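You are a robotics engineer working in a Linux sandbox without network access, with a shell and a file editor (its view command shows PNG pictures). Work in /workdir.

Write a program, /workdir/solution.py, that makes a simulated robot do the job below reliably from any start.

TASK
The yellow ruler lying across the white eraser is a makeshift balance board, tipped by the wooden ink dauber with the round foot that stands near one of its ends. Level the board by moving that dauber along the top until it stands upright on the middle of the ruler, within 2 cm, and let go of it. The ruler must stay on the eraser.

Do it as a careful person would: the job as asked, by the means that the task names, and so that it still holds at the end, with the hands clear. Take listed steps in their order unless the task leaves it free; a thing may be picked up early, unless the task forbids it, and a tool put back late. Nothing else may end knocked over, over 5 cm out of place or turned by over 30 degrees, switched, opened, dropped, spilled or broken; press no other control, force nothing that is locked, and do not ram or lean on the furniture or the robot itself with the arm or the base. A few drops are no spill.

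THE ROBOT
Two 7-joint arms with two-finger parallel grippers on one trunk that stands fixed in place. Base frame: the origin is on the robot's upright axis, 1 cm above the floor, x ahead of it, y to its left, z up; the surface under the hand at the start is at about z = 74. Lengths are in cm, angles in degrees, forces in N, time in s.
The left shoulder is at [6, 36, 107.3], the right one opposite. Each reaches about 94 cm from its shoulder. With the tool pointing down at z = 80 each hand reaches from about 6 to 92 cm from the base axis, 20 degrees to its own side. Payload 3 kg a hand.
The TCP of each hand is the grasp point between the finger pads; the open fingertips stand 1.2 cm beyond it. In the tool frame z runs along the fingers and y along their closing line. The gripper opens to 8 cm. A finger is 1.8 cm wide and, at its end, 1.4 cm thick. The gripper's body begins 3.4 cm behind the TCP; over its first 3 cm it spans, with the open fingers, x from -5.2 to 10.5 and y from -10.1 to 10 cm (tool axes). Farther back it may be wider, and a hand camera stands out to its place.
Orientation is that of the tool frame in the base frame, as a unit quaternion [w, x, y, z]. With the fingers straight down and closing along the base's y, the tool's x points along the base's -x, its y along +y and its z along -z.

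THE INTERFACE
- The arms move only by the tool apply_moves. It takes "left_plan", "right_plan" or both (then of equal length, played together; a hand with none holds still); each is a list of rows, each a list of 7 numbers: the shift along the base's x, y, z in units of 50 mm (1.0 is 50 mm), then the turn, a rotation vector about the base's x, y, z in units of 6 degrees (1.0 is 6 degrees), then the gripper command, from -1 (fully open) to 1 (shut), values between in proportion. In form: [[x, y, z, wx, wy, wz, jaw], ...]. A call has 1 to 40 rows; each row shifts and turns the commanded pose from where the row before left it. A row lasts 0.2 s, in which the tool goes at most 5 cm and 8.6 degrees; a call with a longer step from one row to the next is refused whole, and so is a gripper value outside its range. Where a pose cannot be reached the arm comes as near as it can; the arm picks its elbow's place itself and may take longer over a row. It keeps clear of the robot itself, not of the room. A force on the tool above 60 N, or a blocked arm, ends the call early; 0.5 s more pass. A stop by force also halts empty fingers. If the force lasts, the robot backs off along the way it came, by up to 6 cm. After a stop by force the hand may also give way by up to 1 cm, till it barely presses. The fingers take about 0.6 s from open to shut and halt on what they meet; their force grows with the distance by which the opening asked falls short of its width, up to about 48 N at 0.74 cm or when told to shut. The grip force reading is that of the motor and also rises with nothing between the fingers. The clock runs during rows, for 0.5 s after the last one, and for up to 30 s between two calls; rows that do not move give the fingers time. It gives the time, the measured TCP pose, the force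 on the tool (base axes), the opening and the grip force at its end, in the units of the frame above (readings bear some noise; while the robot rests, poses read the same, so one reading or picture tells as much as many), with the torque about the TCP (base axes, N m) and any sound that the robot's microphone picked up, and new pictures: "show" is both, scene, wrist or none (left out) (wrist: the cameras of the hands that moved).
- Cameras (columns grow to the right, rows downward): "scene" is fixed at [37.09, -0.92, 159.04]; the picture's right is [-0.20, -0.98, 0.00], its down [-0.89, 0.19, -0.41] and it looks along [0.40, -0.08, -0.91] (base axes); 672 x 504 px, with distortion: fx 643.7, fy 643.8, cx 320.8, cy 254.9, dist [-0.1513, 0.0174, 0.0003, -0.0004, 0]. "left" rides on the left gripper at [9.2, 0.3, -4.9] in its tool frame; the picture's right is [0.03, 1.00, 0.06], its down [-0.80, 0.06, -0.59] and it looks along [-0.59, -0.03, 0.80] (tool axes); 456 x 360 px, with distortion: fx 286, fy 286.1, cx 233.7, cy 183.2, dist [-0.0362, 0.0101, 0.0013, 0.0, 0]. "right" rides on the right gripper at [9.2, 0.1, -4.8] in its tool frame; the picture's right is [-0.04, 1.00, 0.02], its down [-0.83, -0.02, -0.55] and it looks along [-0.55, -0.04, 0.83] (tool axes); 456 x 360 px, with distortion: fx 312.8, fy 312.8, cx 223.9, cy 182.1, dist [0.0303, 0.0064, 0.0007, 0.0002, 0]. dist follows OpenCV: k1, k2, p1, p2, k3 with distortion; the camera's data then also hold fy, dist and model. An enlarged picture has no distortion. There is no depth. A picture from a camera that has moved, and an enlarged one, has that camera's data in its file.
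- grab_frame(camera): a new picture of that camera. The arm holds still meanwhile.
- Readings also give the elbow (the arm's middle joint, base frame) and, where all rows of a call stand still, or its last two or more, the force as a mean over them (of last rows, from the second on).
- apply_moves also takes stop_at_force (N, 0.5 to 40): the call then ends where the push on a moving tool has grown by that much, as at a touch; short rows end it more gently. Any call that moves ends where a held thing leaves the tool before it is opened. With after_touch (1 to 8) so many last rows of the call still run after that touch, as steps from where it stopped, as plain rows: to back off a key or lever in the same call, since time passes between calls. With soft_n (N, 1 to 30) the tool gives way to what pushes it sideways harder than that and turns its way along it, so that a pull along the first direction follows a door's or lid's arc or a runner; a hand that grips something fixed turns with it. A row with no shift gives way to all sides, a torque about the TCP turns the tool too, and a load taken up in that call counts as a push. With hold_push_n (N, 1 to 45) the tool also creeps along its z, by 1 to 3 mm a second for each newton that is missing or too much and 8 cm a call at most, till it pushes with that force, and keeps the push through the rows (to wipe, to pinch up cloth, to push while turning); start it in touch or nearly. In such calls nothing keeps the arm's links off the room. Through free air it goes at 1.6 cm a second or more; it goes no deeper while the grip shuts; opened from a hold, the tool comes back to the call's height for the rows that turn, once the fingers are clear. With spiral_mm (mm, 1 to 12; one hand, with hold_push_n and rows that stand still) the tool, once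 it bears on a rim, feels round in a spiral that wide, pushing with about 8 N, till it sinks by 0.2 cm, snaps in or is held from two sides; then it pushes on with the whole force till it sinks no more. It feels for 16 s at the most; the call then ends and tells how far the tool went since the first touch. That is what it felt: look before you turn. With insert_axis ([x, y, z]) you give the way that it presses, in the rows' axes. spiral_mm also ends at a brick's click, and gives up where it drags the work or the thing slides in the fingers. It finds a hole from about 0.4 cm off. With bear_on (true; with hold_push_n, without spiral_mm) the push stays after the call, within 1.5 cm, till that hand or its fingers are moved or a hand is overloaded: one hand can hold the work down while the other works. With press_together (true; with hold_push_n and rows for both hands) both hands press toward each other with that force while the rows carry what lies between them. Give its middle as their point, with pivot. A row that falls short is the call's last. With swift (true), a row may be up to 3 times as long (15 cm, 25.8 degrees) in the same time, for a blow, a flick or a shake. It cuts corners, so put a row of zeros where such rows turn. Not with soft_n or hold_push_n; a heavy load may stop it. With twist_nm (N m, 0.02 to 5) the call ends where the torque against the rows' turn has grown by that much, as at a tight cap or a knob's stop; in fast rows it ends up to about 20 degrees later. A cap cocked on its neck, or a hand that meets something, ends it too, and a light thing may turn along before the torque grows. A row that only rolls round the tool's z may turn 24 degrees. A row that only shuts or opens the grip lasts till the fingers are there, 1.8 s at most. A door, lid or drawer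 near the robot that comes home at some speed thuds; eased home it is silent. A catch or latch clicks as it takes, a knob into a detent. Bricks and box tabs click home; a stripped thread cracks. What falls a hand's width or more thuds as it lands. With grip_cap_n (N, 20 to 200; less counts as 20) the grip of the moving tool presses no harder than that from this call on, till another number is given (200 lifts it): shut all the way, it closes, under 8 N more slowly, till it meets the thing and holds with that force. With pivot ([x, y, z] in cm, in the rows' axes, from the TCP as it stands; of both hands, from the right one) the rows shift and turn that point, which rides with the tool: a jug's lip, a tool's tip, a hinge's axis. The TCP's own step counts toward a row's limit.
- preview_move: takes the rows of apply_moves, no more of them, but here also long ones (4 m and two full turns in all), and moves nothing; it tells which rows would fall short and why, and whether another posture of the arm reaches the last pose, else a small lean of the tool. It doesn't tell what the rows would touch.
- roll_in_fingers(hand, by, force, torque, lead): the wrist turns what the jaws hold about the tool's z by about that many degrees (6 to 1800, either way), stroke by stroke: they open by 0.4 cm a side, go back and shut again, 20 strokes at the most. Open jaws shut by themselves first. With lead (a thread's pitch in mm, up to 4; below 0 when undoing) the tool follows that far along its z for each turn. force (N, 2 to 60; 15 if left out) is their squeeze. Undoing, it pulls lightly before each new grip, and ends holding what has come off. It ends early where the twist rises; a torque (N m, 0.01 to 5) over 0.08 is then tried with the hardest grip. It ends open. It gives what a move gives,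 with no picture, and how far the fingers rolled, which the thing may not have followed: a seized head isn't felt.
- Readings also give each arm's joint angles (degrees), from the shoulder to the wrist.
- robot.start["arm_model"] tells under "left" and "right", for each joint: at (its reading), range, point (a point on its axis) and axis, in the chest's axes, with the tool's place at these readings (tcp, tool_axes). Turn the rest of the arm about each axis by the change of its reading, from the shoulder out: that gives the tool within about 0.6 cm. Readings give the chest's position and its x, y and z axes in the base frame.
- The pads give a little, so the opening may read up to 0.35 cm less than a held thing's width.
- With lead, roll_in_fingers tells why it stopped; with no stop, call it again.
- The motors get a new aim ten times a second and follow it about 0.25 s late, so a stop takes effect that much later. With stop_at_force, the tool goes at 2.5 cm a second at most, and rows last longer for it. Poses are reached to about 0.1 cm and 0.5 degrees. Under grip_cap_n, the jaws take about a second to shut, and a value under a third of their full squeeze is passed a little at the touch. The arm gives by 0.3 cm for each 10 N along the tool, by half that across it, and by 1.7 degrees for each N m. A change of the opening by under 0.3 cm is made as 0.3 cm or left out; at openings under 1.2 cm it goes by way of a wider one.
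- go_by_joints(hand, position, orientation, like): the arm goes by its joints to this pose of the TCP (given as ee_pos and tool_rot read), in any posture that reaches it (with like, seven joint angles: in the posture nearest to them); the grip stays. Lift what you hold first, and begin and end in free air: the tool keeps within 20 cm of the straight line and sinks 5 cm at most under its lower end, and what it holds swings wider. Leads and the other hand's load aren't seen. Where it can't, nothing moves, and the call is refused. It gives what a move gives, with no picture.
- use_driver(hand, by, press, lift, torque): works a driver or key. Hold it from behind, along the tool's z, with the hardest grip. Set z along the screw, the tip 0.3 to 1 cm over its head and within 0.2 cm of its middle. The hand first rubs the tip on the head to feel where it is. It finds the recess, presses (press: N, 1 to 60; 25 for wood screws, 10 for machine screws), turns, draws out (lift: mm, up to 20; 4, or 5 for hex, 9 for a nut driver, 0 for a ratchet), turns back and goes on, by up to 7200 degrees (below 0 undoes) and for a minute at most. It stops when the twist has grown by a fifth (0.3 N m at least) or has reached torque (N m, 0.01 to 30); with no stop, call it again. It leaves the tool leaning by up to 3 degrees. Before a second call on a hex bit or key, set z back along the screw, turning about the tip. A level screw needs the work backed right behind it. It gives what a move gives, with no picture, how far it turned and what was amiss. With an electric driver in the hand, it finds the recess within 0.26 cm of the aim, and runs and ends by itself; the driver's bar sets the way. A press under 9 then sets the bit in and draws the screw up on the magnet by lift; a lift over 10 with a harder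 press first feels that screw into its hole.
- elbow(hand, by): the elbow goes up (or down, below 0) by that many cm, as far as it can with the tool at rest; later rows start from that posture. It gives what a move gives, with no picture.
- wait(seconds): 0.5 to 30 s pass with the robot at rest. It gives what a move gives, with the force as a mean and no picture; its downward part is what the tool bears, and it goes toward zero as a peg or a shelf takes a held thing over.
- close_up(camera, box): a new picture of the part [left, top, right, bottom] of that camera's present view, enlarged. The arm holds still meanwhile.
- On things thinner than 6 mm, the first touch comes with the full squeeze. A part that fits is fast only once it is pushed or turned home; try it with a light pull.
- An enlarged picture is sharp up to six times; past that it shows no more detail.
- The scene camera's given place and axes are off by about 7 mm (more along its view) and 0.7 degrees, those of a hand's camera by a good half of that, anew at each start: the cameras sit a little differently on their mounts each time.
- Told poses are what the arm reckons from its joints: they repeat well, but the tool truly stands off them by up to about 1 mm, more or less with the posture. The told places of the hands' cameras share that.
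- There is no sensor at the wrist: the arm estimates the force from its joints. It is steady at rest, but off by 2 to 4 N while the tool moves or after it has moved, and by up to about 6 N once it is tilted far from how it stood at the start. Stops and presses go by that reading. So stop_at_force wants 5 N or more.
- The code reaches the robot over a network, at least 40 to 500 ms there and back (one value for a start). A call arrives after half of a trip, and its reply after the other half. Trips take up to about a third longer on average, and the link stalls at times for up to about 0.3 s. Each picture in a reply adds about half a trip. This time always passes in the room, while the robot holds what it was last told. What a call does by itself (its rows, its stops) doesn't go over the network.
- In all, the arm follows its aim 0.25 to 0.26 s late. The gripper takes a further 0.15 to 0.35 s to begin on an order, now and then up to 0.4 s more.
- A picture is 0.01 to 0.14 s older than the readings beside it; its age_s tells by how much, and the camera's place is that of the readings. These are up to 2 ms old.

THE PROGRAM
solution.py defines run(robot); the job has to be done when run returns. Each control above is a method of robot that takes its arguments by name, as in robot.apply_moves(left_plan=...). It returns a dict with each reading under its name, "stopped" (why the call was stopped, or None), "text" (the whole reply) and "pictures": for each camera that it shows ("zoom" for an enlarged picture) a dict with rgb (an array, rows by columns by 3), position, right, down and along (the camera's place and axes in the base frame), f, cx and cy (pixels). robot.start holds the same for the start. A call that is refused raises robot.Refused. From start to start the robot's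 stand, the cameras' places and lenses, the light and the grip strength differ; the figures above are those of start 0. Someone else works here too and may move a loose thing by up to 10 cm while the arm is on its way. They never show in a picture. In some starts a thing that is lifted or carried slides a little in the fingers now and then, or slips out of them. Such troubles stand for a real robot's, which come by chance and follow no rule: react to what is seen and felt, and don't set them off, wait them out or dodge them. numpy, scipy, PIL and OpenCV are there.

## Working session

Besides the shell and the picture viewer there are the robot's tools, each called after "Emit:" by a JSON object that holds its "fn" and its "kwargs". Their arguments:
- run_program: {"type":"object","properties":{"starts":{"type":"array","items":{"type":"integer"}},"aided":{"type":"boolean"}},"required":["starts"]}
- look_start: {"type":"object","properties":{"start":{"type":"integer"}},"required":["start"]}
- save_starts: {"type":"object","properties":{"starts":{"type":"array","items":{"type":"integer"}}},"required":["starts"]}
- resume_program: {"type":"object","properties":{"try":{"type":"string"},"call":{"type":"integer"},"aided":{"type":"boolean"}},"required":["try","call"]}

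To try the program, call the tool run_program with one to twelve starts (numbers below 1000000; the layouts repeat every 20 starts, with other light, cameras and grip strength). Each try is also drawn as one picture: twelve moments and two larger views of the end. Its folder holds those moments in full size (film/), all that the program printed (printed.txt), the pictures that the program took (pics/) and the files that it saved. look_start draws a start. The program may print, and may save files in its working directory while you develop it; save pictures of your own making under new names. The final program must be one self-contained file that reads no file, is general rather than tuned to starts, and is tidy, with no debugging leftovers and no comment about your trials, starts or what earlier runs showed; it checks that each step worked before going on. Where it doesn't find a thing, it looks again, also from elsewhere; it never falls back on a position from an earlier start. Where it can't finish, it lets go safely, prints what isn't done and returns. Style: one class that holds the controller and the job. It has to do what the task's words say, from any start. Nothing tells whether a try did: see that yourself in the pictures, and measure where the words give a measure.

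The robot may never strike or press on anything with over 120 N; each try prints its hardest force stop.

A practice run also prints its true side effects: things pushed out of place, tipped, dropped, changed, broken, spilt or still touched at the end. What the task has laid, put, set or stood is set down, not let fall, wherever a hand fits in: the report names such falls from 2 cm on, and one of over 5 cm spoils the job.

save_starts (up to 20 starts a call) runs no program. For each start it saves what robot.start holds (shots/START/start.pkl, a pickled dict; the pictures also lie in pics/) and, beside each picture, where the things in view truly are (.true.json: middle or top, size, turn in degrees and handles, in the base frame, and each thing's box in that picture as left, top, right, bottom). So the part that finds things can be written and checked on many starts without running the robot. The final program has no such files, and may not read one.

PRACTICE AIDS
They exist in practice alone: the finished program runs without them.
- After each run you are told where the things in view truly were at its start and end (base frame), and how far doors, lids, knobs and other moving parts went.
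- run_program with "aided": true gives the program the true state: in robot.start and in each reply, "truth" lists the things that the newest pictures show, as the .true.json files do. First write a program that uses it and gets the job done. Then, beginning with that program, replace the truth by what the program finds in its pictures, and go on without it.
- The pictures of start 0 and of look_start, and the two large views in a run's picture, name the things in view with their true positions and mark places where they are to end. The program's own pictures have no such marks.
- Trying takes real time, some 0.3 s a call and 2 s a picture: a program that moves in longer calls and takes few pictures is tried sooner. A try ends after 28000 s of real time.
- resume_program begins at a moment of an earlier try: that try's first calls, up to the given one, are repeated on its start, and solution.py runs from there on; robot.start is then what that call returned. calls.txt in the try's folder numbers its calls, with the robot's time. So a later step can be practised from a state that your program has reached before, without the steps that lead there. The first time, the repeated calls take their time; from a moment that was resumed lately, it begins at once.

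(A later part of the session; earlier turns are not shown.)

View /workdir/pics/w.png

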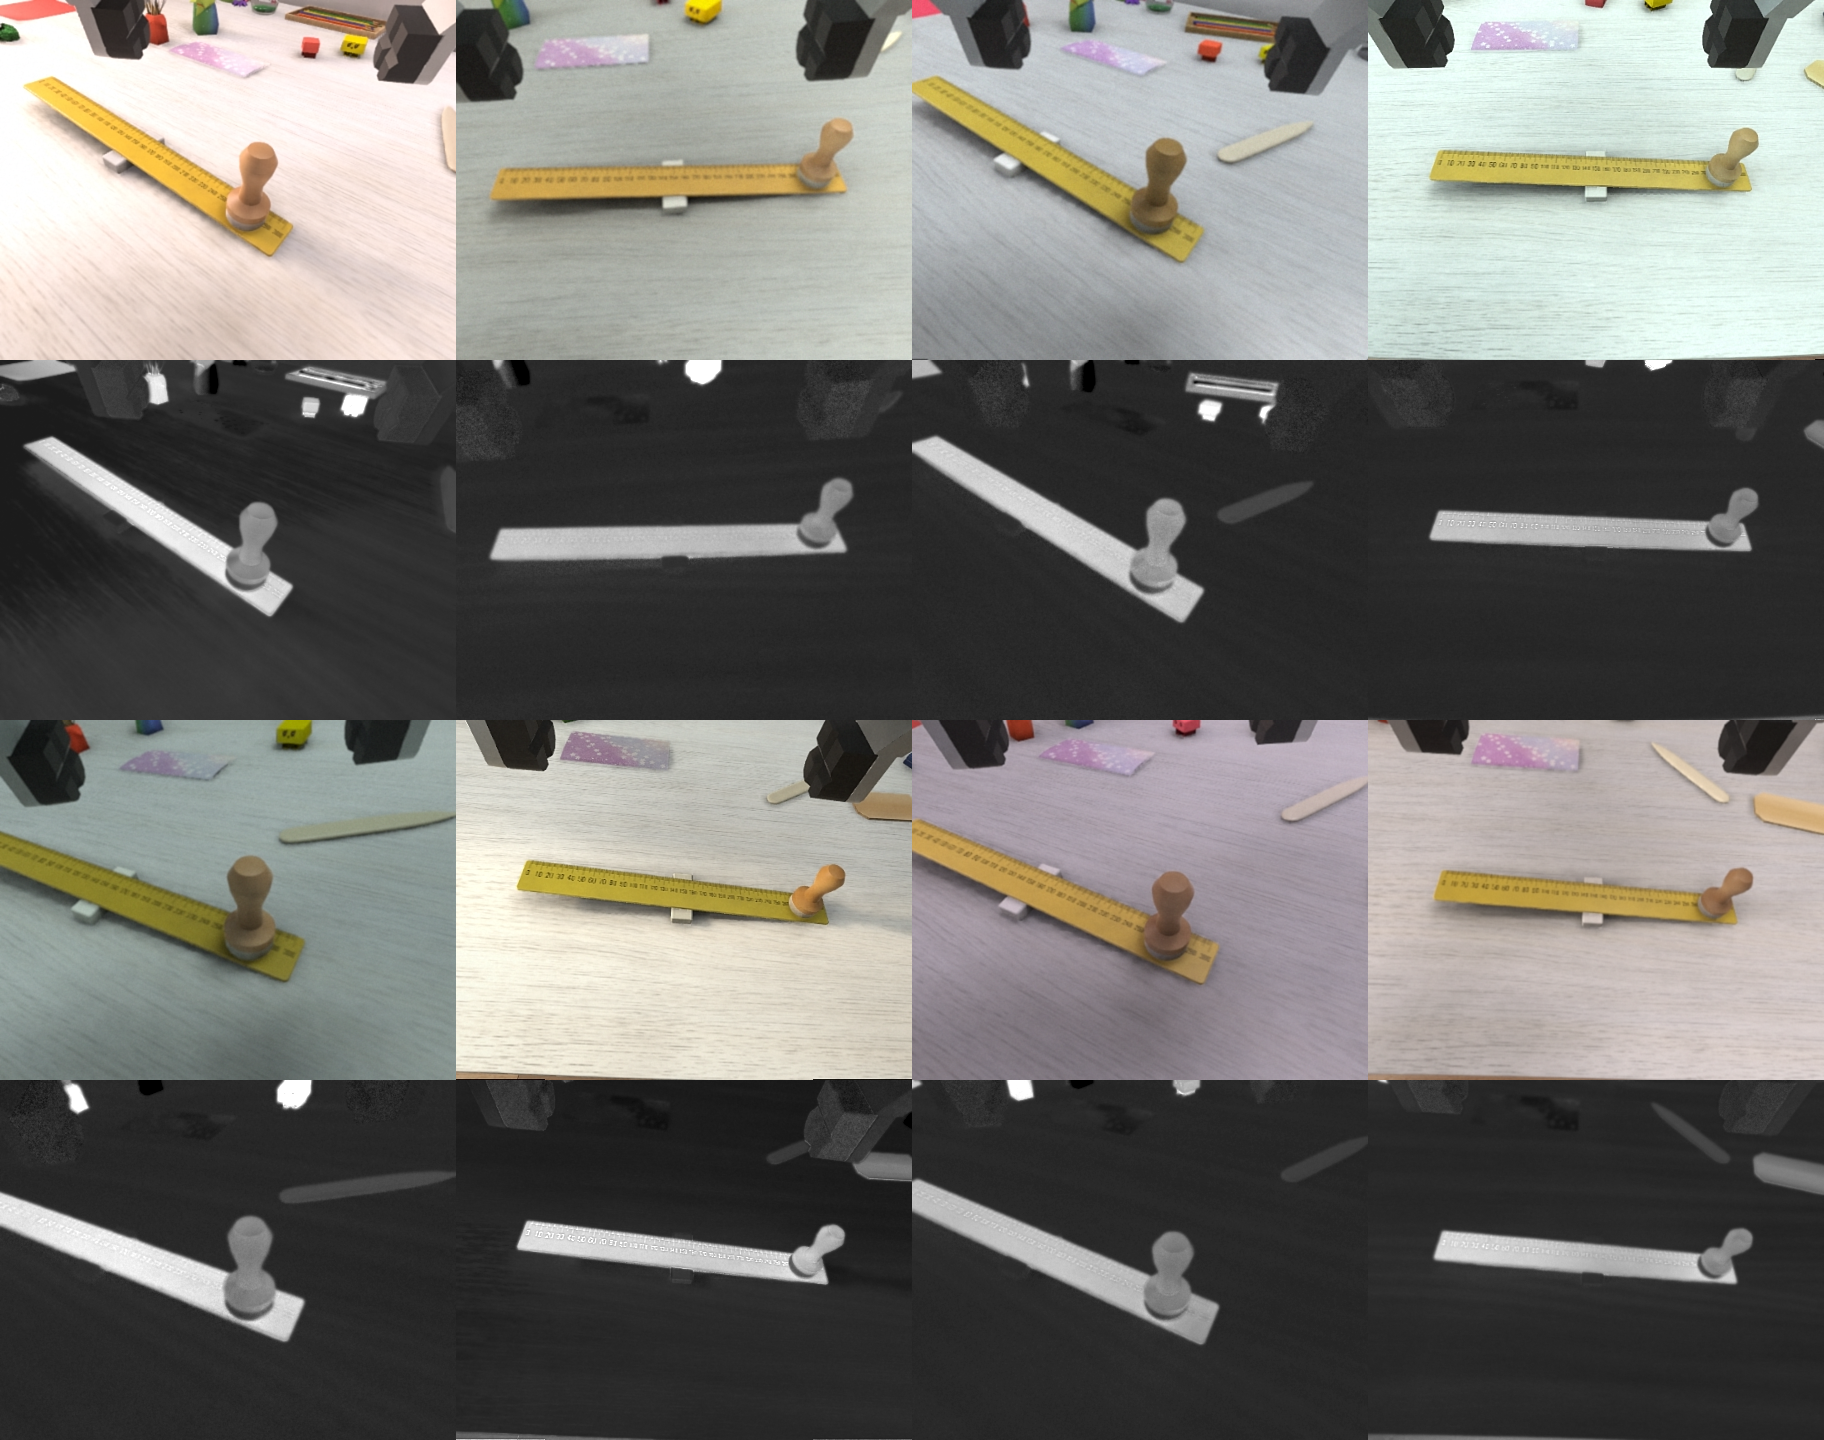

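```bash
cd /workdir && for s in 7 9 13; do python3 -c "
import re,numpy as np,sys
np.set_printoptions(suppress=True,precision=2,linewidth=200)
E=np.array([[float(x) for x in re.findall(r'-?\d+\.\d*',l)] for l in open('runs/003_start$s/printed.txt') if ' err' in l])[1:]
print('err z',E[:,2]);print('cum z',E.cumsum(0)[:,2]); print('std',E[:9].std(0),E[:9].cumsum(0).std(0))"; done; python3 -c "
import pickle
L=dict(pickle.load(open('/workdir/runs/003_start7/log.pkl','rb')))
print(L['down']['text']); print(list(L['down']))"
```

```text
err z [ 0.    0.05 -0.08  0.01  0.01 -0.03 -0.07  0.06 -0.01  0.01  0.29 -0.36  0.05]
cum z [ 0.    0.05 -0.03 -0.02 -0.01 -0.04 -0.11 -0.05 -0.06 -0.05  0.24 -0.12 -0.07]
std [0.02 0.02 0.04 0.14 0.13 0.14] [0.03 0.02 0.04 0.11 0.11 0.09]
err z [-0.03  0.    0.    0.    0.07  0.09 -0.07  0.03  0.18  0.16  0.35  0.01 -0.01]
cum z [-0.03 -0.03 -0.03 -0.03  0.04  0.13  0.06  0.09  0.27  0.43  0.78  0.79  0.78]
std [0.04 0.02 0.07 0.18 0.14 0.19] [0.04 0.01 0.1  0.15 0.15 0.12]
err z [ 0.    0.03  0.06 -0.01 -0.02  0.02 -0.06  0.02 -0.03  0.01  0.2  -0.01  0.04]
cum z [0.   0.03 0.09 0.08 0.06 0.08 0.02 0.04 0.01 0.02 0.22 0.21 0.25]
std [0.03 0.02 0.03 0.2  0.17 0.14] [0.02 0.02 0.03 0.12 0.15 0.1 ]
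clock: 30.7
left_ee_pos: [50.03, 42.0, 100.0]
left_tool_rot: [-0.001, 0.0, 1.0, 0.0]
left_ft_force: [0.5, -0.4, 0.5]
left_mean force: [0.56, -0.42, 0.56]
left_wrist_torque: [-0.11, 0.22, -0.08]
left_opening: 8.0
left_grasp_force: 0.0
left_joint angles: [0.8, -12.3, -8.6, 143.5, -2.4, 48.7, -6.0]
left_elbow: [7.29, 37.18, 139.89]
right_ee_pos: [70.92, 3.12, 82.04]
right_tool_rot: [0.105, -0.012, 0.994, 0.002]
right_ft_force: [0.8, 1.8, 3.4]
right_mean force: [0.88, 1.86, 3.42]
right_wrist_torque: [-0.18, -0.07, -0.07]
right_opening: 2.26
right_grasp_force: 17.1
right_joint angles: [29.9, 50.9, 2.4, 81.9, -12.7, 37.4, 39.2]
right_elbow: [31.59, -20.9, 120.91]
right joints allow a turn about the tool's z of: [110.0, -270.0]
chest position: [-0.02, 0.01, 107.3]
chest axes: [[1.0, 0.0, 0.0001], [0.0, 1.0, 0.0], [-0.0001, 0.0, 1.0]]
['stopped', 'text', 'clock', 'left_ee_pos', 'left_tool_rot', 'left_ft_force', 'left_mean force', 'left_wrist_torque', 'left_opening', 'left_grasp_force', 'left_joint angles', 'left_elbow', 'right_ee_pos', 'right_tool_rot', 'right_ft_force', 'right_mean force', 'right_wrist_torque', 'right_opening', 'right_grasp_force', 'right_joint angles', 'right_elbow', "right joints allow a turn about the tool's z of", 'chest position', 'chest axes', 'truth', 'pictures']
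```

```bash
cd /workdir && cat > core.py <<'E'
"""Level a ruler that lies across an eraser by moving the ink dauber along its top to its middle.

Ruler and dauber are warm in colour against the table. A model of both is fitted to their outlines
in the hand camera's pictures, before the grasp and again after every stretch of the way.
Lengths are in cm, angles in degrees, forces in N.
"""

import cv2
import numpy as np
from scipy.ndimage import gaussian_filter1d, map_coordinates
from scipy.spatial.transform import Rotation

UP = np.array([0.0, 0.0, 1.0])

# Nominal shapes; the fit measures how the present ones differ.
TABLE_Z = 74.5
RULER_LENGTH, RULER_WIDTH, RULER_THICKNESS = 31.2, 3.4, 0.3
ERASER_WIDTH, ERASER_HEIGHT = 2.1, 1.1
FELT = np.array([(0.0, 1.48), (0.8, 1.48)])  # (height, radius)
WOOD = np.array([(0.8, 1.55), (1.4, 1.55), (2.0, 0.8), (3.4, 0.7), (4.8, 1.08), (5.7, 1.2), (6.5, 0.8)])

# Entries of the model vector.
MIDDLE, YAW, TILT, RULER_SIZE = slice(0, 3), 3, 4, slice(5, 7)  # MIDDLE: of the level ruler's top
FOOT, LEAN, DAUBER_SIZE = slice(7, 10), slice(10, 12), slice(12, 14)
MOUNT_SHIFT, MOUNT_TURN = slice(14, 17), slice(17, 20)  # error of the hand camera's told place
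MODEL_SIZE = 20

COLD, WARM, HIDDEN = 0, 1, 2


class BalanceBoard:
    """Controller and job."""

    # ---- geometry of the model

    @staticmethod
    def turn(axis, degrees):
        return Rotation.from_rotvec(np.asarray(axis, float) * np.radians(degrees))

    @staticmethod
    def vector(*entries):
        """A model vector from (entry, value) pairs, zero elsewhere."""
        result = np.zeros(MODEL_SIZE)
        for entry, value in entries:
            result[entry] = value
        return result

    @staticmethod
    def ruler_frame(model):
        """Middle of the ruler's top, and its axes: along, across and up."""
        rise = ERASER_WIDTH / 2 * abs(np.sin(np.radians(model[TILT])))
        return model[MIDDLE] + rise * UP, Rotation.from_euler("ZY", [model[YAW], model[TILT]], degrees=True)

    @staticmethod
    def dauber_turn(model):
        return Rotation.from_rotvec(np.radians([*model[LEAN], 0.0]))

    def solids(self, model):
        """Corners of the convex parts, from the bottom up: ruler, felt, then the wood's segments."""
        x, y, bevel = RULER_LENGTH / 2, RULER_WIDTH / 2, 0.17
        slab = np.array([(sx * (x - a), sy * (y - bevel + a), z) for sx in (-1, 1) for sy in (-1, 1)
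                         for a in (0, bevel) for z in (0, -RULER_THICKNESS)])
        origin, axes = self.ruler_frame(model)
        parts = [origin + axes.apply(slab * [*(1 + model[RULER_SIZE]), 1])]
        angles = np.linspace(0, 2 * np.pi, 48, endpoint=False)
        girth, height = 1 + model[DAUBER_SIZE]
        circle = girth * np.c_[np.cos(angles), np.sin(angles), 0 * angles]
        lean = self.dauber_turn(model)
        for profile in (FELT, WOOD):
            rings = [model[FOOT] + lean.apply(r * circle + h * height * UP) for h, r in profile]
            parts += [np.vstack(pair) for pair in zip(rings, rings[1:])]
        return parts

    # ---- pictures

    @staticmethod
    def make_view(picture, fingers=()):
        """Undistort a picture and reduce it to how warm each pixel is against the table."""
        rgb = np.asarray(picture["rgb"], np.float32)
        lens = np.array([[picture["f"], 0, picture["cx"]],
                         [0, picture.get("fy", picture["f"]), picture["cy"]], [0, 0, 1]], float)
        lens[:2, 2] -= PIX
        dist = np.array(picture.get("dist", np.zeros(5)), float)
        maps = cv2.initUndistortRectifyMap(lens, dist, None, lens, rgb.shape[1::-1], cv2.CV_32FC1)
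        rgb = cv2.remap(rgb, *maps, cv2.INTER_LINEAR, borderMode=cv2.BORDER_REPLICATE)
        rgb /= np.maximum(np.median(rgb[rgb[..., 2] >= np.median(rgb[..., 2])], axis=0), 1)
        red, green, blue = rgb.transpose(2, 0, 1)
        return {"position": np.array(picture["position"], float), "lens": lens, "fingers": list(fingers),
                "axes": np.array([picture[name] for name in ("right", "down", "along")], float),
                "warm": (red - blue) / (red + blue + CC) * (1.3 + CC) / 1.45, "brown": (red - green) / np.maximum(red - blue, 0.2)}

    @staticmethod
    def project(view, model, points):
        local = (np.reshape(points, (-1, 3)) - view["position"]) @ view["axes"].T - model[MOUNT_SHIFT]
        local = Rotation.from_rotvec(np.radians(model[MOUNT_TURN])).apply(local)
        pixels = local[:, :2] / np.maximum(local[:, 2:], 1.0) * view["lens"].diagonal()[:2] + view["lens"][:2, 2]
        return pixels.reshape(*np.shape(points)[:-1], 2)

    @staticmethod
    def sample(image, pixels):
        """Values of an image at pixels; NaN outside it."""
        return map_coordinates(image, [pixels[..., 1], pixels[..., 0]], order=1, cval=np.nan)

    def warmth(self, view, model, points):
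        """1 where points look like ruler or wood, 0 where like the table, 0.5 out of view."""
        warm = self.sample(view["warm"], self.project(view, model, points))
        return np.nan_to_num(np.clip((warm - 0.04) / 0.16, 0, 1), nan=0.5)

    # ---- fitting the model to outlines

    def outline(self, view, model, with_dauber):
        """Points where the model shows a border of warm and cold, each as a mix of two corners."""
        solids = self.solids(model)[:None if with_dauber else 1]
        colours = [COLD if k == 1 else WARM for k in range(len(solids))] + [HIDDEN] * len(view["fingers"])
        hulls, found, first = [], [], 0
        for solid, colour in zip(solids + view["fingers"], colours):
            pixels = self.project(view, model, solid)
            a = cv2.convexHull(pixels.astype(np.float32), returnPoints=False).ravel()
            b = np.roll(a, -1)
            sides = pixels[b] - pixels[a]
            lengths = np.maximum(np.linalg.norm(sides, axis=1), 1e-6)
            normals = sides[:, ::-1] * [1, -1] / lengths[:, None]
            hulls.append((normals, (normals * pixels[a]).sum(1), colour))
            way = np.linspace(0, lengths.sum(), int(np.clip(lengths.sum() / 3, 1, 700)), endpoint=False)
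            k = np.searchsorted(lengths.cumsum(), way, side="right")
            mix = 1 - (lengths.cumsum()[k] - way) / lengths[k]
            found.append(np.c_[first + a[k], first + b[k], mix, pixels[a[k]] + mix[:, None] * sides[k], normals[k]])
            first += len(solid)
        found = np.vstack(found)
        probes = found[:, 3:5] + np.array([-2, -0.05, 0.05, 2])[:, None, None] * found[:, 5:]
        painted = np.full(probes.shape[:2], COLD)
        for normals, offsets, colour in hulls:
            painted[(probes @ normals.T <= offsets).all(-1)] = colour
        keep = (painted[0] == painted[1]) & (painted[2] == painted[3]) & (painted[1] + painted[2] == COLD + WARM)
        keep &= ((found[:, 3:5] > 6) & (found[:, 3:5] < np.array(view["warm"].shape[::-1]) - 7)).all(1)
        found, outward = found[keep], (painted[1] - painted[2])[keep]
        return {"a": found[:, 0].astype(int), "b": found[:, 1].astype(int), "mix": found[:, 2:3],
                "pixels": found[:, 3:5], "normals": found[:, 5:] * outward[:, None],
                "dauber": found[:, 0] >= len(solids[0])}

    def match(self, view, model, radius, with_dauber=True):
        """The outline, with how far out the picture's own border lies from each of its points."""
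        edge = self.outline(view, model, with_dauber)
        steps = np.arange(-radius - 2, radius + 2.1, 0.5)
        lines = edge["pixels"][:, None] + steps[:, None] * edge["normals"][:, None]
        fall = np.nan_to_num(-gaussian_filter1d(self.sample(view["warm"], lines), 1.2, axis=1, order=1))
        peak = steps[np.argmax(fall * np.exp(-0.5 * (steps / (radius + 2)) ** 2), axis=1)]
        fall = np.maximum(fall, 0) * (np.abs(steps - peak[:, None]) <= 2)
        edge["seen"] = fall.sum(1) > 0.07
        edge["offset"] = (fall ** 2 @ steps) / np.maximum((fall ** 2).sum(1), 1e-9)
        return edge

    def outline_places(self, views, edges, model):
        """Where a model puts the given outline points, along their normals."""
        corners = np.vstack(self.solids(model))
        places = []
        for view, edge in zip(views, edges):
            points = corners[edge["a"]] * (1 - edge["mix"]) + corners[edge["b"]] * edge["mix"]
            places.append((self.project(view, model, points) * edge["normals"]).sum(1))
        return np.concatenate(places)

    def fit(self, views, guess, spread, radii=(24, 16, 12, 8, 5, 3, 2, 2)):
        """Pull the model onto the views' borders; spread tells how far each entry may be off."""
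        model, free = guess.copy(), np.flatnonzero(spread)
        for radius in radii:
            edges = [self.match(view, model, radius, spread[FOOT].any()) for view in views]
            offset, seen = (np.concatenate([edge[key] for edge in edges]) for key in ("offset", "seen"))
            places = self.outline_places(views, edges, model)
            slope = np.stack([self.outline_places(views, edges, model + self.vector((k, 1e-3 * spread[k]))) - places
                              for k in free], axis=1) / 1e-3
            weighted = slope.T * (0.5 * seen / (1 + (offset / (0.3 * radius)) ** 2) / (radius / 2) ** 2)
            model[free] += spread[free] * np.linalg.solve(weighted @ slope + np.eye(len(free)),
                                                          weighted @ offset - (model - guess)[free] / spread[free])
        return model

    def agreement(self, view, model):
        """Shares of the ruler's and of the dauber's outline that the picture confirms."""
        edge = self.match(view, model, 3)
        good = edge["seen"] & (np.abs(edge["offset"]) < 1.5)
        return [good[part].mean() if part.sum() >= 12 else 0.0 for part in (~edge["dauber"], edge["dauber"])]

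PIX = 0.0
CC = 0.15
E
python3 - <<'E'
s=open('/workdir/core.py').read()
s=s.replace('''            points = corners[edge["a"]] * (1 - edge["mix"]) + corners[edge["b"]] * edge["mix"]
            places.append((self.project(view, model, points) * edge["normals"]).sum(1))
''','''            pixels = self.project(view, model, corners)
            pixels = pixels[edge["a"]] * (1 - edge["mix"]) + pixels[edge["b"]] * edge["mix"]
            places.append((pixels * edge["normals"]).sum(1))
''')
open('/workdir/core.py','w').write(s)
E
cat > off.py <<'E'
import pickle,glob,numpy as np,cv2,time,sys
import core; from core import *
np.set_printoptions(suppress=True,precision=2,linewidth=220,floatmode='fixed',sign=' ')
B=BalanceBoard.__new__(BalanceBoard)
def rot(q): return Rotation.from_quat([q[1],q[2],q[3],q[0]])
def view(o):
    h=[k for k in o['pictures'] if k!='scene'][0]; p=o['pictures'][h]
    F=[]
    if h!='zoom':
        P=np.array(o[h+'_ee_pos']);R=rot(o[h+'_tool_rot']);g=o[h+'_opening']/2
        F=[P+R.apply([(x,s*(g+y),z) for x in(-1.4,1.4) for y in(-.3,3) for z in(-3,1.6)]) for s in(-1,1)]
    v=B.make_view(p,F); v['pic']=p; return v
def truth(o):
    t=o['truth']; t=t if isinstance(t,list) else t['things']; T={a['name']:a for a in t}
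    r,d=T['ruler'],T['ink dauber']; m=np.zeros(MODEL_SIZE)
    m[YAW]=r['yaw']; m[TILT]=np.degrees((r['foot_top_z'][1]-r['foot_top_z'][0]-.3)/31.2)
    m[MIDDLE]=r['centre']; m[2]=(sum(r['foot_top_z'])+r['centre'][2])/3+.15-1.05*np.radians(m[TILT])
    y=np.radians(r['yaw']); m[LEAN]=np.array([-np.sin(y),np.cos(y)])*(4.3 if d['tilt']==4 else 0)
    c=np.array(d['centre']); c[2]=(c[2]+sum(d['foot_top_z']))/3
    m[FOOT]=c-B.dauber_turn(m).apply(UP)*3.25
    return m
def draw(v,m,k=2):
    p=v['pic']; im=cv2.undistort(p['rgb'],v['lens'],np.array(p.get('dist',np.zeros(5)),float)); im=cv2.resize(im,None,fx=k,fy=k,interpolation=cv2.INTER_CUBIC)
    e=B.match(v,m,3)
    for q,o,s in zip(e['pixels'],e['offset'],e['seen']):
        cv2.circle(im,tuple(int(round(a)) for a in (q+.5)*k-.5),1,(0,0,255) if s and abs(o)<1.5 else (255,0,0),-1)
    return im[::-1,::-1]
FULL=B.vector((MIDDLE,2),(YAW,5),(TILT,4),(RULER_SIZE,.04),(FOOT,2),(LEAN,5),(DAUBER_SIZE,.04),(MOUNT_SHIFT,.35),(MOUNT_TURN,.4))
E
cat > t1.py <<'E'
from off import *
L=dict(pickle.load(open('runs/002_start0/log.pkl','rb')))
V=[view(L[t]) for t in ('highM','yaw+','yaw-','side','zside','above','at')]
t=truth(L['highM']); t0=time.time(); m=B.fit(V,t,FULL); print(time.time()-t0,m-t,np.array([B.agreement(v,m) for v in V]).T)
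cv2.imwrite('pics/w.png',np.hstack([draw(V[4],m,3)[:,300:1200],draw(V[6],m,3)[:,150:1050]])[:,:,::-1])
E
python3 t1.py
```

```text
0.3471064567565918 [-0.01 -0.01  0.06 -0.07 -0.11  0.00 -0.02 -0.00 -0.01  0.35  0.01  0.01  0.00 -0.07  0.05  0.31 -0.12 -0.04  0.09  0.15] [[ 1.00  0.99  1.00  0.93  0.93  1.00  1.00]
 [ 1.00  0.99  1.00  0.91  0.87  1.00  0.90]]
```

View /workdir/pics/w.png

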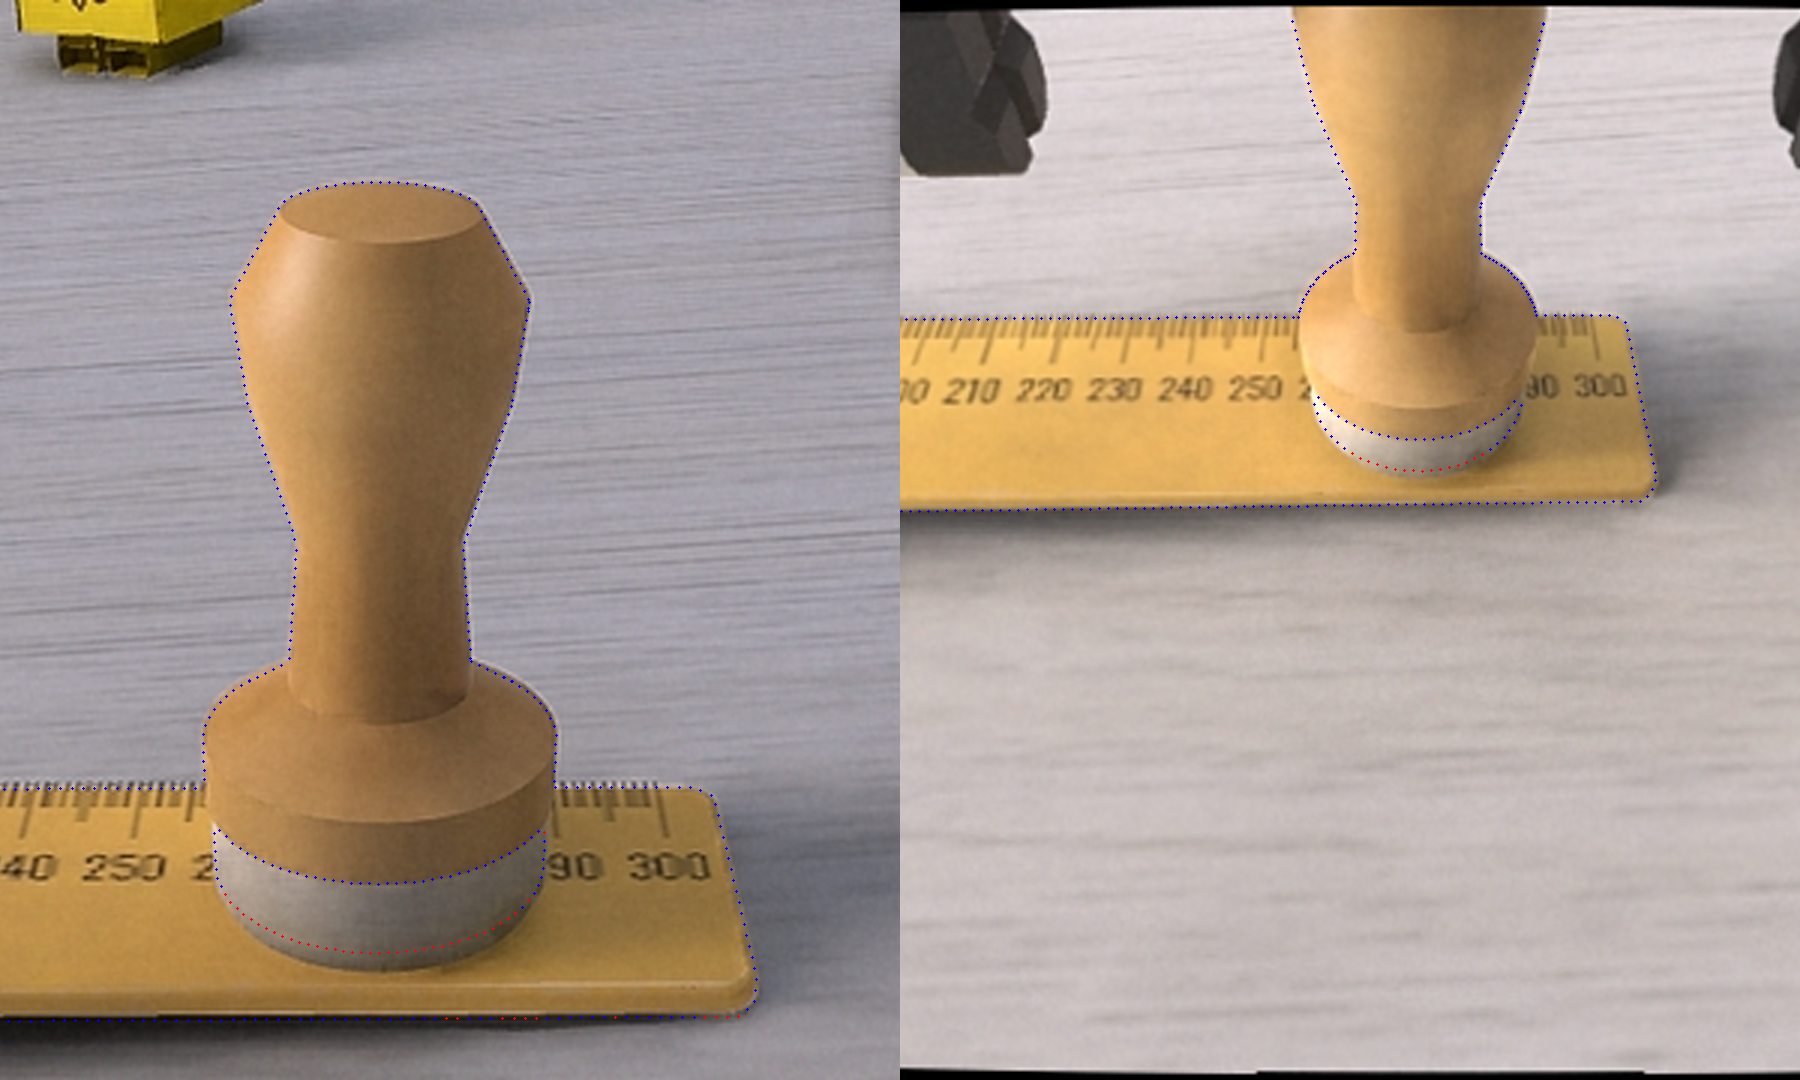

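```bash
cd /workdir && cat > t2.py <<'E'
from off import *
sets=[]
L=dict(pickle.load(open('runs/002_start0/log.pkl','rb')))
sets.append(([view(L[t]) for t in ('highM','yaw+','yaw-','side','zside','above','at')],truth(L['highM'])))
for f in sorted(glob.glob('runs/003*/log.pkl')):
    L=dict(pickle.load(open(f,'rb'))); sets.append(([view(L[t]) for t in ('over','yaw+','yaw-','above','at')],truth(L['over'])))
P=np.array([1.45,1.5, 1.0,1.55, 1.55,1.55, 2.1,.8, 3.5,.7, 4.9,1.08, 5.8,1.2, 6.5,.8])
def setp(P):
    core.FELT=np.array([(0,P[0]),(P[2],P[1])]); core.WOOD=P[2:].reshape(-1,2)
S=FULL.copy(); S[DAUBER_SIZE]=0; free=np.flatnonzero(S)
for it in range(4):
    H=np.eye(len(P))*30; g=np.zeros(len(P))
    for V,t in sets:
        setp(P); m=B.fit(V,t,S,radii=(10,5,3,2))
        E=[B.match(v,m,4) for v in V]; off=np.concatenate([e['offset'] for e in E]); w=np.concatenate([e['seen'] for e in E])/(1+off**2)
        p0=B.outline_places(V,E,m)
        J=np.stack([(B.outline_places(V,E,m+B.vector((k,1e-3*S[k])))-p0)/1e-3 for k in free],1)
        K=[]
        for k in range(len(P)):
            Q=P.copy();Q[k]+=1e-3;setp(Q);K.append((B.outline_places(V,E,m)-p0)/1e-3)
        K=np.stack(K,1); A=np.linalg.inv((J.T*w)@J+np.eye(len(free))); C=(K.T*w)@J
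        H+=(K.T*w)@K-C@A@C.T; g+=(K.T*w)@off-C@A@((J.T*w)@off-(m-t)[free]/S[free])
        if it==3:
            o,ax=B.ruler_frame(m); print((m-t)[free],'gap %.2f rms %.2f'%(ax.inv().apply(m[FOOT]-o)[2],off.std()))
    P=P+np.linalg.solve(H,g); print(P)
E
python3 t2.py
```

```text
[ 1.45  1.62  0.92  1.54  1.51  1.54  2.08  0.78  3.41  0.68  4.73  1.07  5.53  1.17  6.22  0.80]
[ 1.46  1.60  0.90  1.53  1.50  1.54  2.06  0.78  3.39  0.67  4.71  1.07  5.50  1.17  6.20  0.79]
[ 1.46  1.60  0.89  1.53  1.50  1.54  2.05  0.77  3.39  0.67  4.71  1.07  5.49  1.17  6.19  0.79]
[-0.03 -0.03  0.01  0.02 -0.16 -0.00 -0.02 -0.00 -0.00  0.15 -0.11  0.01  0.04  0.36 -0.00 -0.28  0.09  0.25] gap 0.13 rms 0.50
[ 0.05 -0.11  0.25 -0.03  0.38 -0.01 -0.03  0.04 -0.02  0.33  0.26  0.02 -0.26 -0.20 -0.26  0.10 -0.08 -0.10] gap 0.13 rms 0.51
[-0.18 -0.06 -0.12  1.12  0.64 -0.01 -0.02 -0.07  0.10 -0.12 -0.10  0.02 -0.24 -0.20  0.81  0.10  0.22 -0.06] gap 0.11 rms 0.61
[-0.15  0.11 -0.16  0.27  0.25 -0.00 -0.03  0.01  0.08 -0.07 -0.10  0.50 -0.22 -0.18 -0.18  0.19  0.23  0.07] gap 0.11 rms 0.46
[ 0.01 -0.01  0.16  0.25  0.02 -0.01 -0.03  0.06  0.04  0.27 -0.03 -0.02  0.08  0.44  0.20 -0.10  0.17 -0.01] gap 0.15 rms 0.36
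[-0.00 -0.00 -0.17  0.54 -0.24 -0.00 -0.03 -0.05 -0.00  0.01 -0.04  0.53 -0.10  0.29  0.13 -0.13 -0.29  0.10] gap 0.17 rms 0.49
[ 0.01 -0.01 -0.28  0.33  0.23 -0.00 -0.03  0.01  0.05 -0.14  0.24 -0.11  0.40  0.05  0.56  0.22 -0.21 -0.33] gap 0.17 rms 0.40
[-0.04 -0.11 -0.07 -0.41  0.03 -0.00 -0.02 -0.01 -0.09  0.09  0.02 -0.01 -0.13  0.24  0.11  0.03  0.13 -0.21] gap 0.14 rms 0.37
[-0.02  0.08  0.17 -0.21  0.05 -0.00 -0.03 -0.07  0.14  0.29  0.07  0.06  0.67  0.31  0.17 -0.06 -0.06 -0.25] gap 0.15 rms 0.43
[ 1.46  1.60  0.89  1.52  1.49  1.54  2.04  0.77  3.39  0.67  4.71  1.07  5.48  1.17  6.19  0.79]
```

```bash
cd /workdir && cat > t2.py <<'E'
from off import *
core.CC=float(sys.argv[1]); core.PIX=float(sys.argv[2])
sets=[]
L=dict(pickle.load(open('runs/002_start0/log.pkl','rb')))
sets.append(([view(L[t]) for t in ('highM','yaw+','yaw-','side','zside','above','at')],truth(L['highM'])))
for f in sorted(glob.glob('runs/003*/log.pkl')):
    L=dict(pickle.load(open(f,'rb'))); sets.append(([view(L[t]) for t in ('over','yaw+','yaw-','above','at')],truth(L['over'])))
P=np.array([1.47, .9,1.55, 1.5,1.55, 2.05,.8, 3.4,.7, 4.7,1.08, 5.5,1.2, 6.2,.8])
def setp(P):
    core.FELT=np.array([(0,P[0]),(P[1],P[0])]); core.WOOD=P[1:].reshape(-1,2)
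S=FULL.copy(); S[DAUBER_SIZE]=0; free=np.flatnonzero(S); out=[]
for it in range(3):
    H=np.eye(len(P))*30; g=np.zeros(len(P))
    for V,t in sets:
        setp(P); m=B.fit(V,t,S,radii=(10,5,3,2))
        E=[B.match(v,m,4) for v in V]; off=np.concatenate([e['offset'] for e in E]); w=np.concatenate([e['seen'] for e in E])/(1+off**2)
        p0=B.outline_places(V,E,m)
        J=np.stack([(B.outline_places(V,E,m+B.vector((k,1e-3*S[k])))-p0)/1e-3 for k in free],1)
        K=[]
        for k in range(len(P)):
            Q=P.copy();Q[k]+=1e-3;setp(Q);K.append((B.outline_places(V,E,m)-p0)/1e-3)
        K=np.stack(K,1); A=np.linalg.inv((J.T*w)@J+np.eye(len(free))); C=(K.T*w)@J
        H+=(K.T*w)@K-C@A@C.T; g+=(K.T*w)@off-C@A@((J.T*w)@off-(m-t)[free]/S[free])
        if it==2:
            o,ax=B.ruler_frame(m); out.append([*(m-t)[free],ax.inv().apply(m[FOOT]-o)[2],off.std()])
    P=P+np.linalg.solve(H,g)
print(sys.argv[1:],P); print(np.mean(out,0)); print(np.std(out,0))
E
export OMP_NUM_THREADS=1; for p in 0 0.5; do (for c in 0.15 1 10; do python3 t2.py $c $p; done > /tmp/o$p.txt) & done; wait; cat /tmp/o0.txt /tmp/o0.5.txt
```

```text
['0.15', '0'] [ 1.49  0.87  1.53  1.47  1.54  2.02  0.77  3.36  0.67  4.68  1.07  5.46  1.17  6.17  0.79]
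[-0.04 -0.02 -0.03  0.22  0.13 -0.00 -0.03 -0.01  0.03  0.11  0.02  0.07  0.03  0.12  0.17  0.01  0.02 -0.06  0.16  0.43]
[ 0.07  0.07  0.18  0.43  0.26  0.00  0.00  0.04  0.07  0.18  0.14  0.22  0.30  0.25  0.32  0.16  0.18  0.18  0.02  0.07]
['1', '0'] [ 1.49  0.87  1.53  1.48  1.54  2.03  0.78  3.38  0.68  4.70  1.08  5.48  1.18  6.18  0.79]
[-0.02 -0.01 -0.00  0.08  0.07 -0.00 -0.03  0.00  0.03  0.11  0.01 -0.04  0.03  0.13  0.16  0.02  0.02 -0.07  0.13  0.33]
[ 0.06  0.07  0.18  0.36  0.20  0.00  0.00  0.04  0.07  0.18  0.13  0.19  0.30  0.24  0.32  0.14  0.19  0.17  0.02  0.06]
['10', '0'] [ 1.49  0.88  1.54  1.49  1.54  2.04  0.79  3.39  0.69  4.70  1.08  5.49  1.18  6.19  0.79]
[-0.00  0.01  0.01 -0.01 -0.01 -0.00 -0.04  0.01  0.03  0.13 -0.02 -0.13  0.03  0.15  0.17 -0.02  0.03 -0.05  0.12  0.29]
[ 0.05  0.07  0.19  0.29  0.17  0.00  0.00  0.04  0.07  0.17  0.12  0.13  0.30  0.24  0.32  0.13  0.19  0.17  0.03  0.05]
['0.15', '0.5'] [ 1.49  0.87  1.53  1.47  1.54  2.02  0.77  3.36  0.67  4.68  1.07  5.45  1.17  6.16  0.79]
[-0.04 -0.01 -0.06  0.22  0.12 -0.00 -0.03 -0.00  0.03  0.08  0.02  0.08  0.01  0.09  0.19 -0.08  0.07 -0.04  0.16  0.43]
[ 0.07  0.07  0.17  0.42  0.25  0.00  0.00  0.04  0.07  0.17  0.13  0.21  0.30  0.25  0.32  0.15  0.18  0.17  0.02  0.07]
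['1', '0.5'] [ 1.49  0.87  1.53  1.48  1.54  2.03  0.78  3.38  0.68  4.70  1.08  5.47  1.18  6.18  0.79]
[-0.02 -0.00 -0.04  0.09  0.05 -0.00 -0.03  0.00  0.03  0.08  0.01 -0.03  0.01  0.10  0.18 -0.07  0.07 -0.05  0.13  0.33]
[ 0.06  0.07  0.18  0.35  0.18  0.00  0.00  0.04  0.07  0.18  0.12  0.18  0.30  0.24  0.32  0.13  0.19  0.17  0.02  0.06]
['10', '0.5'] [ 1.49  0.88  1.54  1.49  1.54  2.04  0.79  3.38  0.69  4.69  1.08  5.49  1.18  6.19  0.79]
[-0.00  0.01 -0.03 -0.01 -0.02 -0.00 -0.04  0.01  0.03  0.09 -0.01 -0.11  0.02  0.12  0.18 -0.10  0.08 -0.03  0.12  0.29]
[ 0.05  0.07  0.18  0.29  0.16  0.00  0.00  0.04  0.07  0.17  0.11  0.13  0.30  0.24  0.32  0.13  0.19  0.17  0.03  0.05]
```

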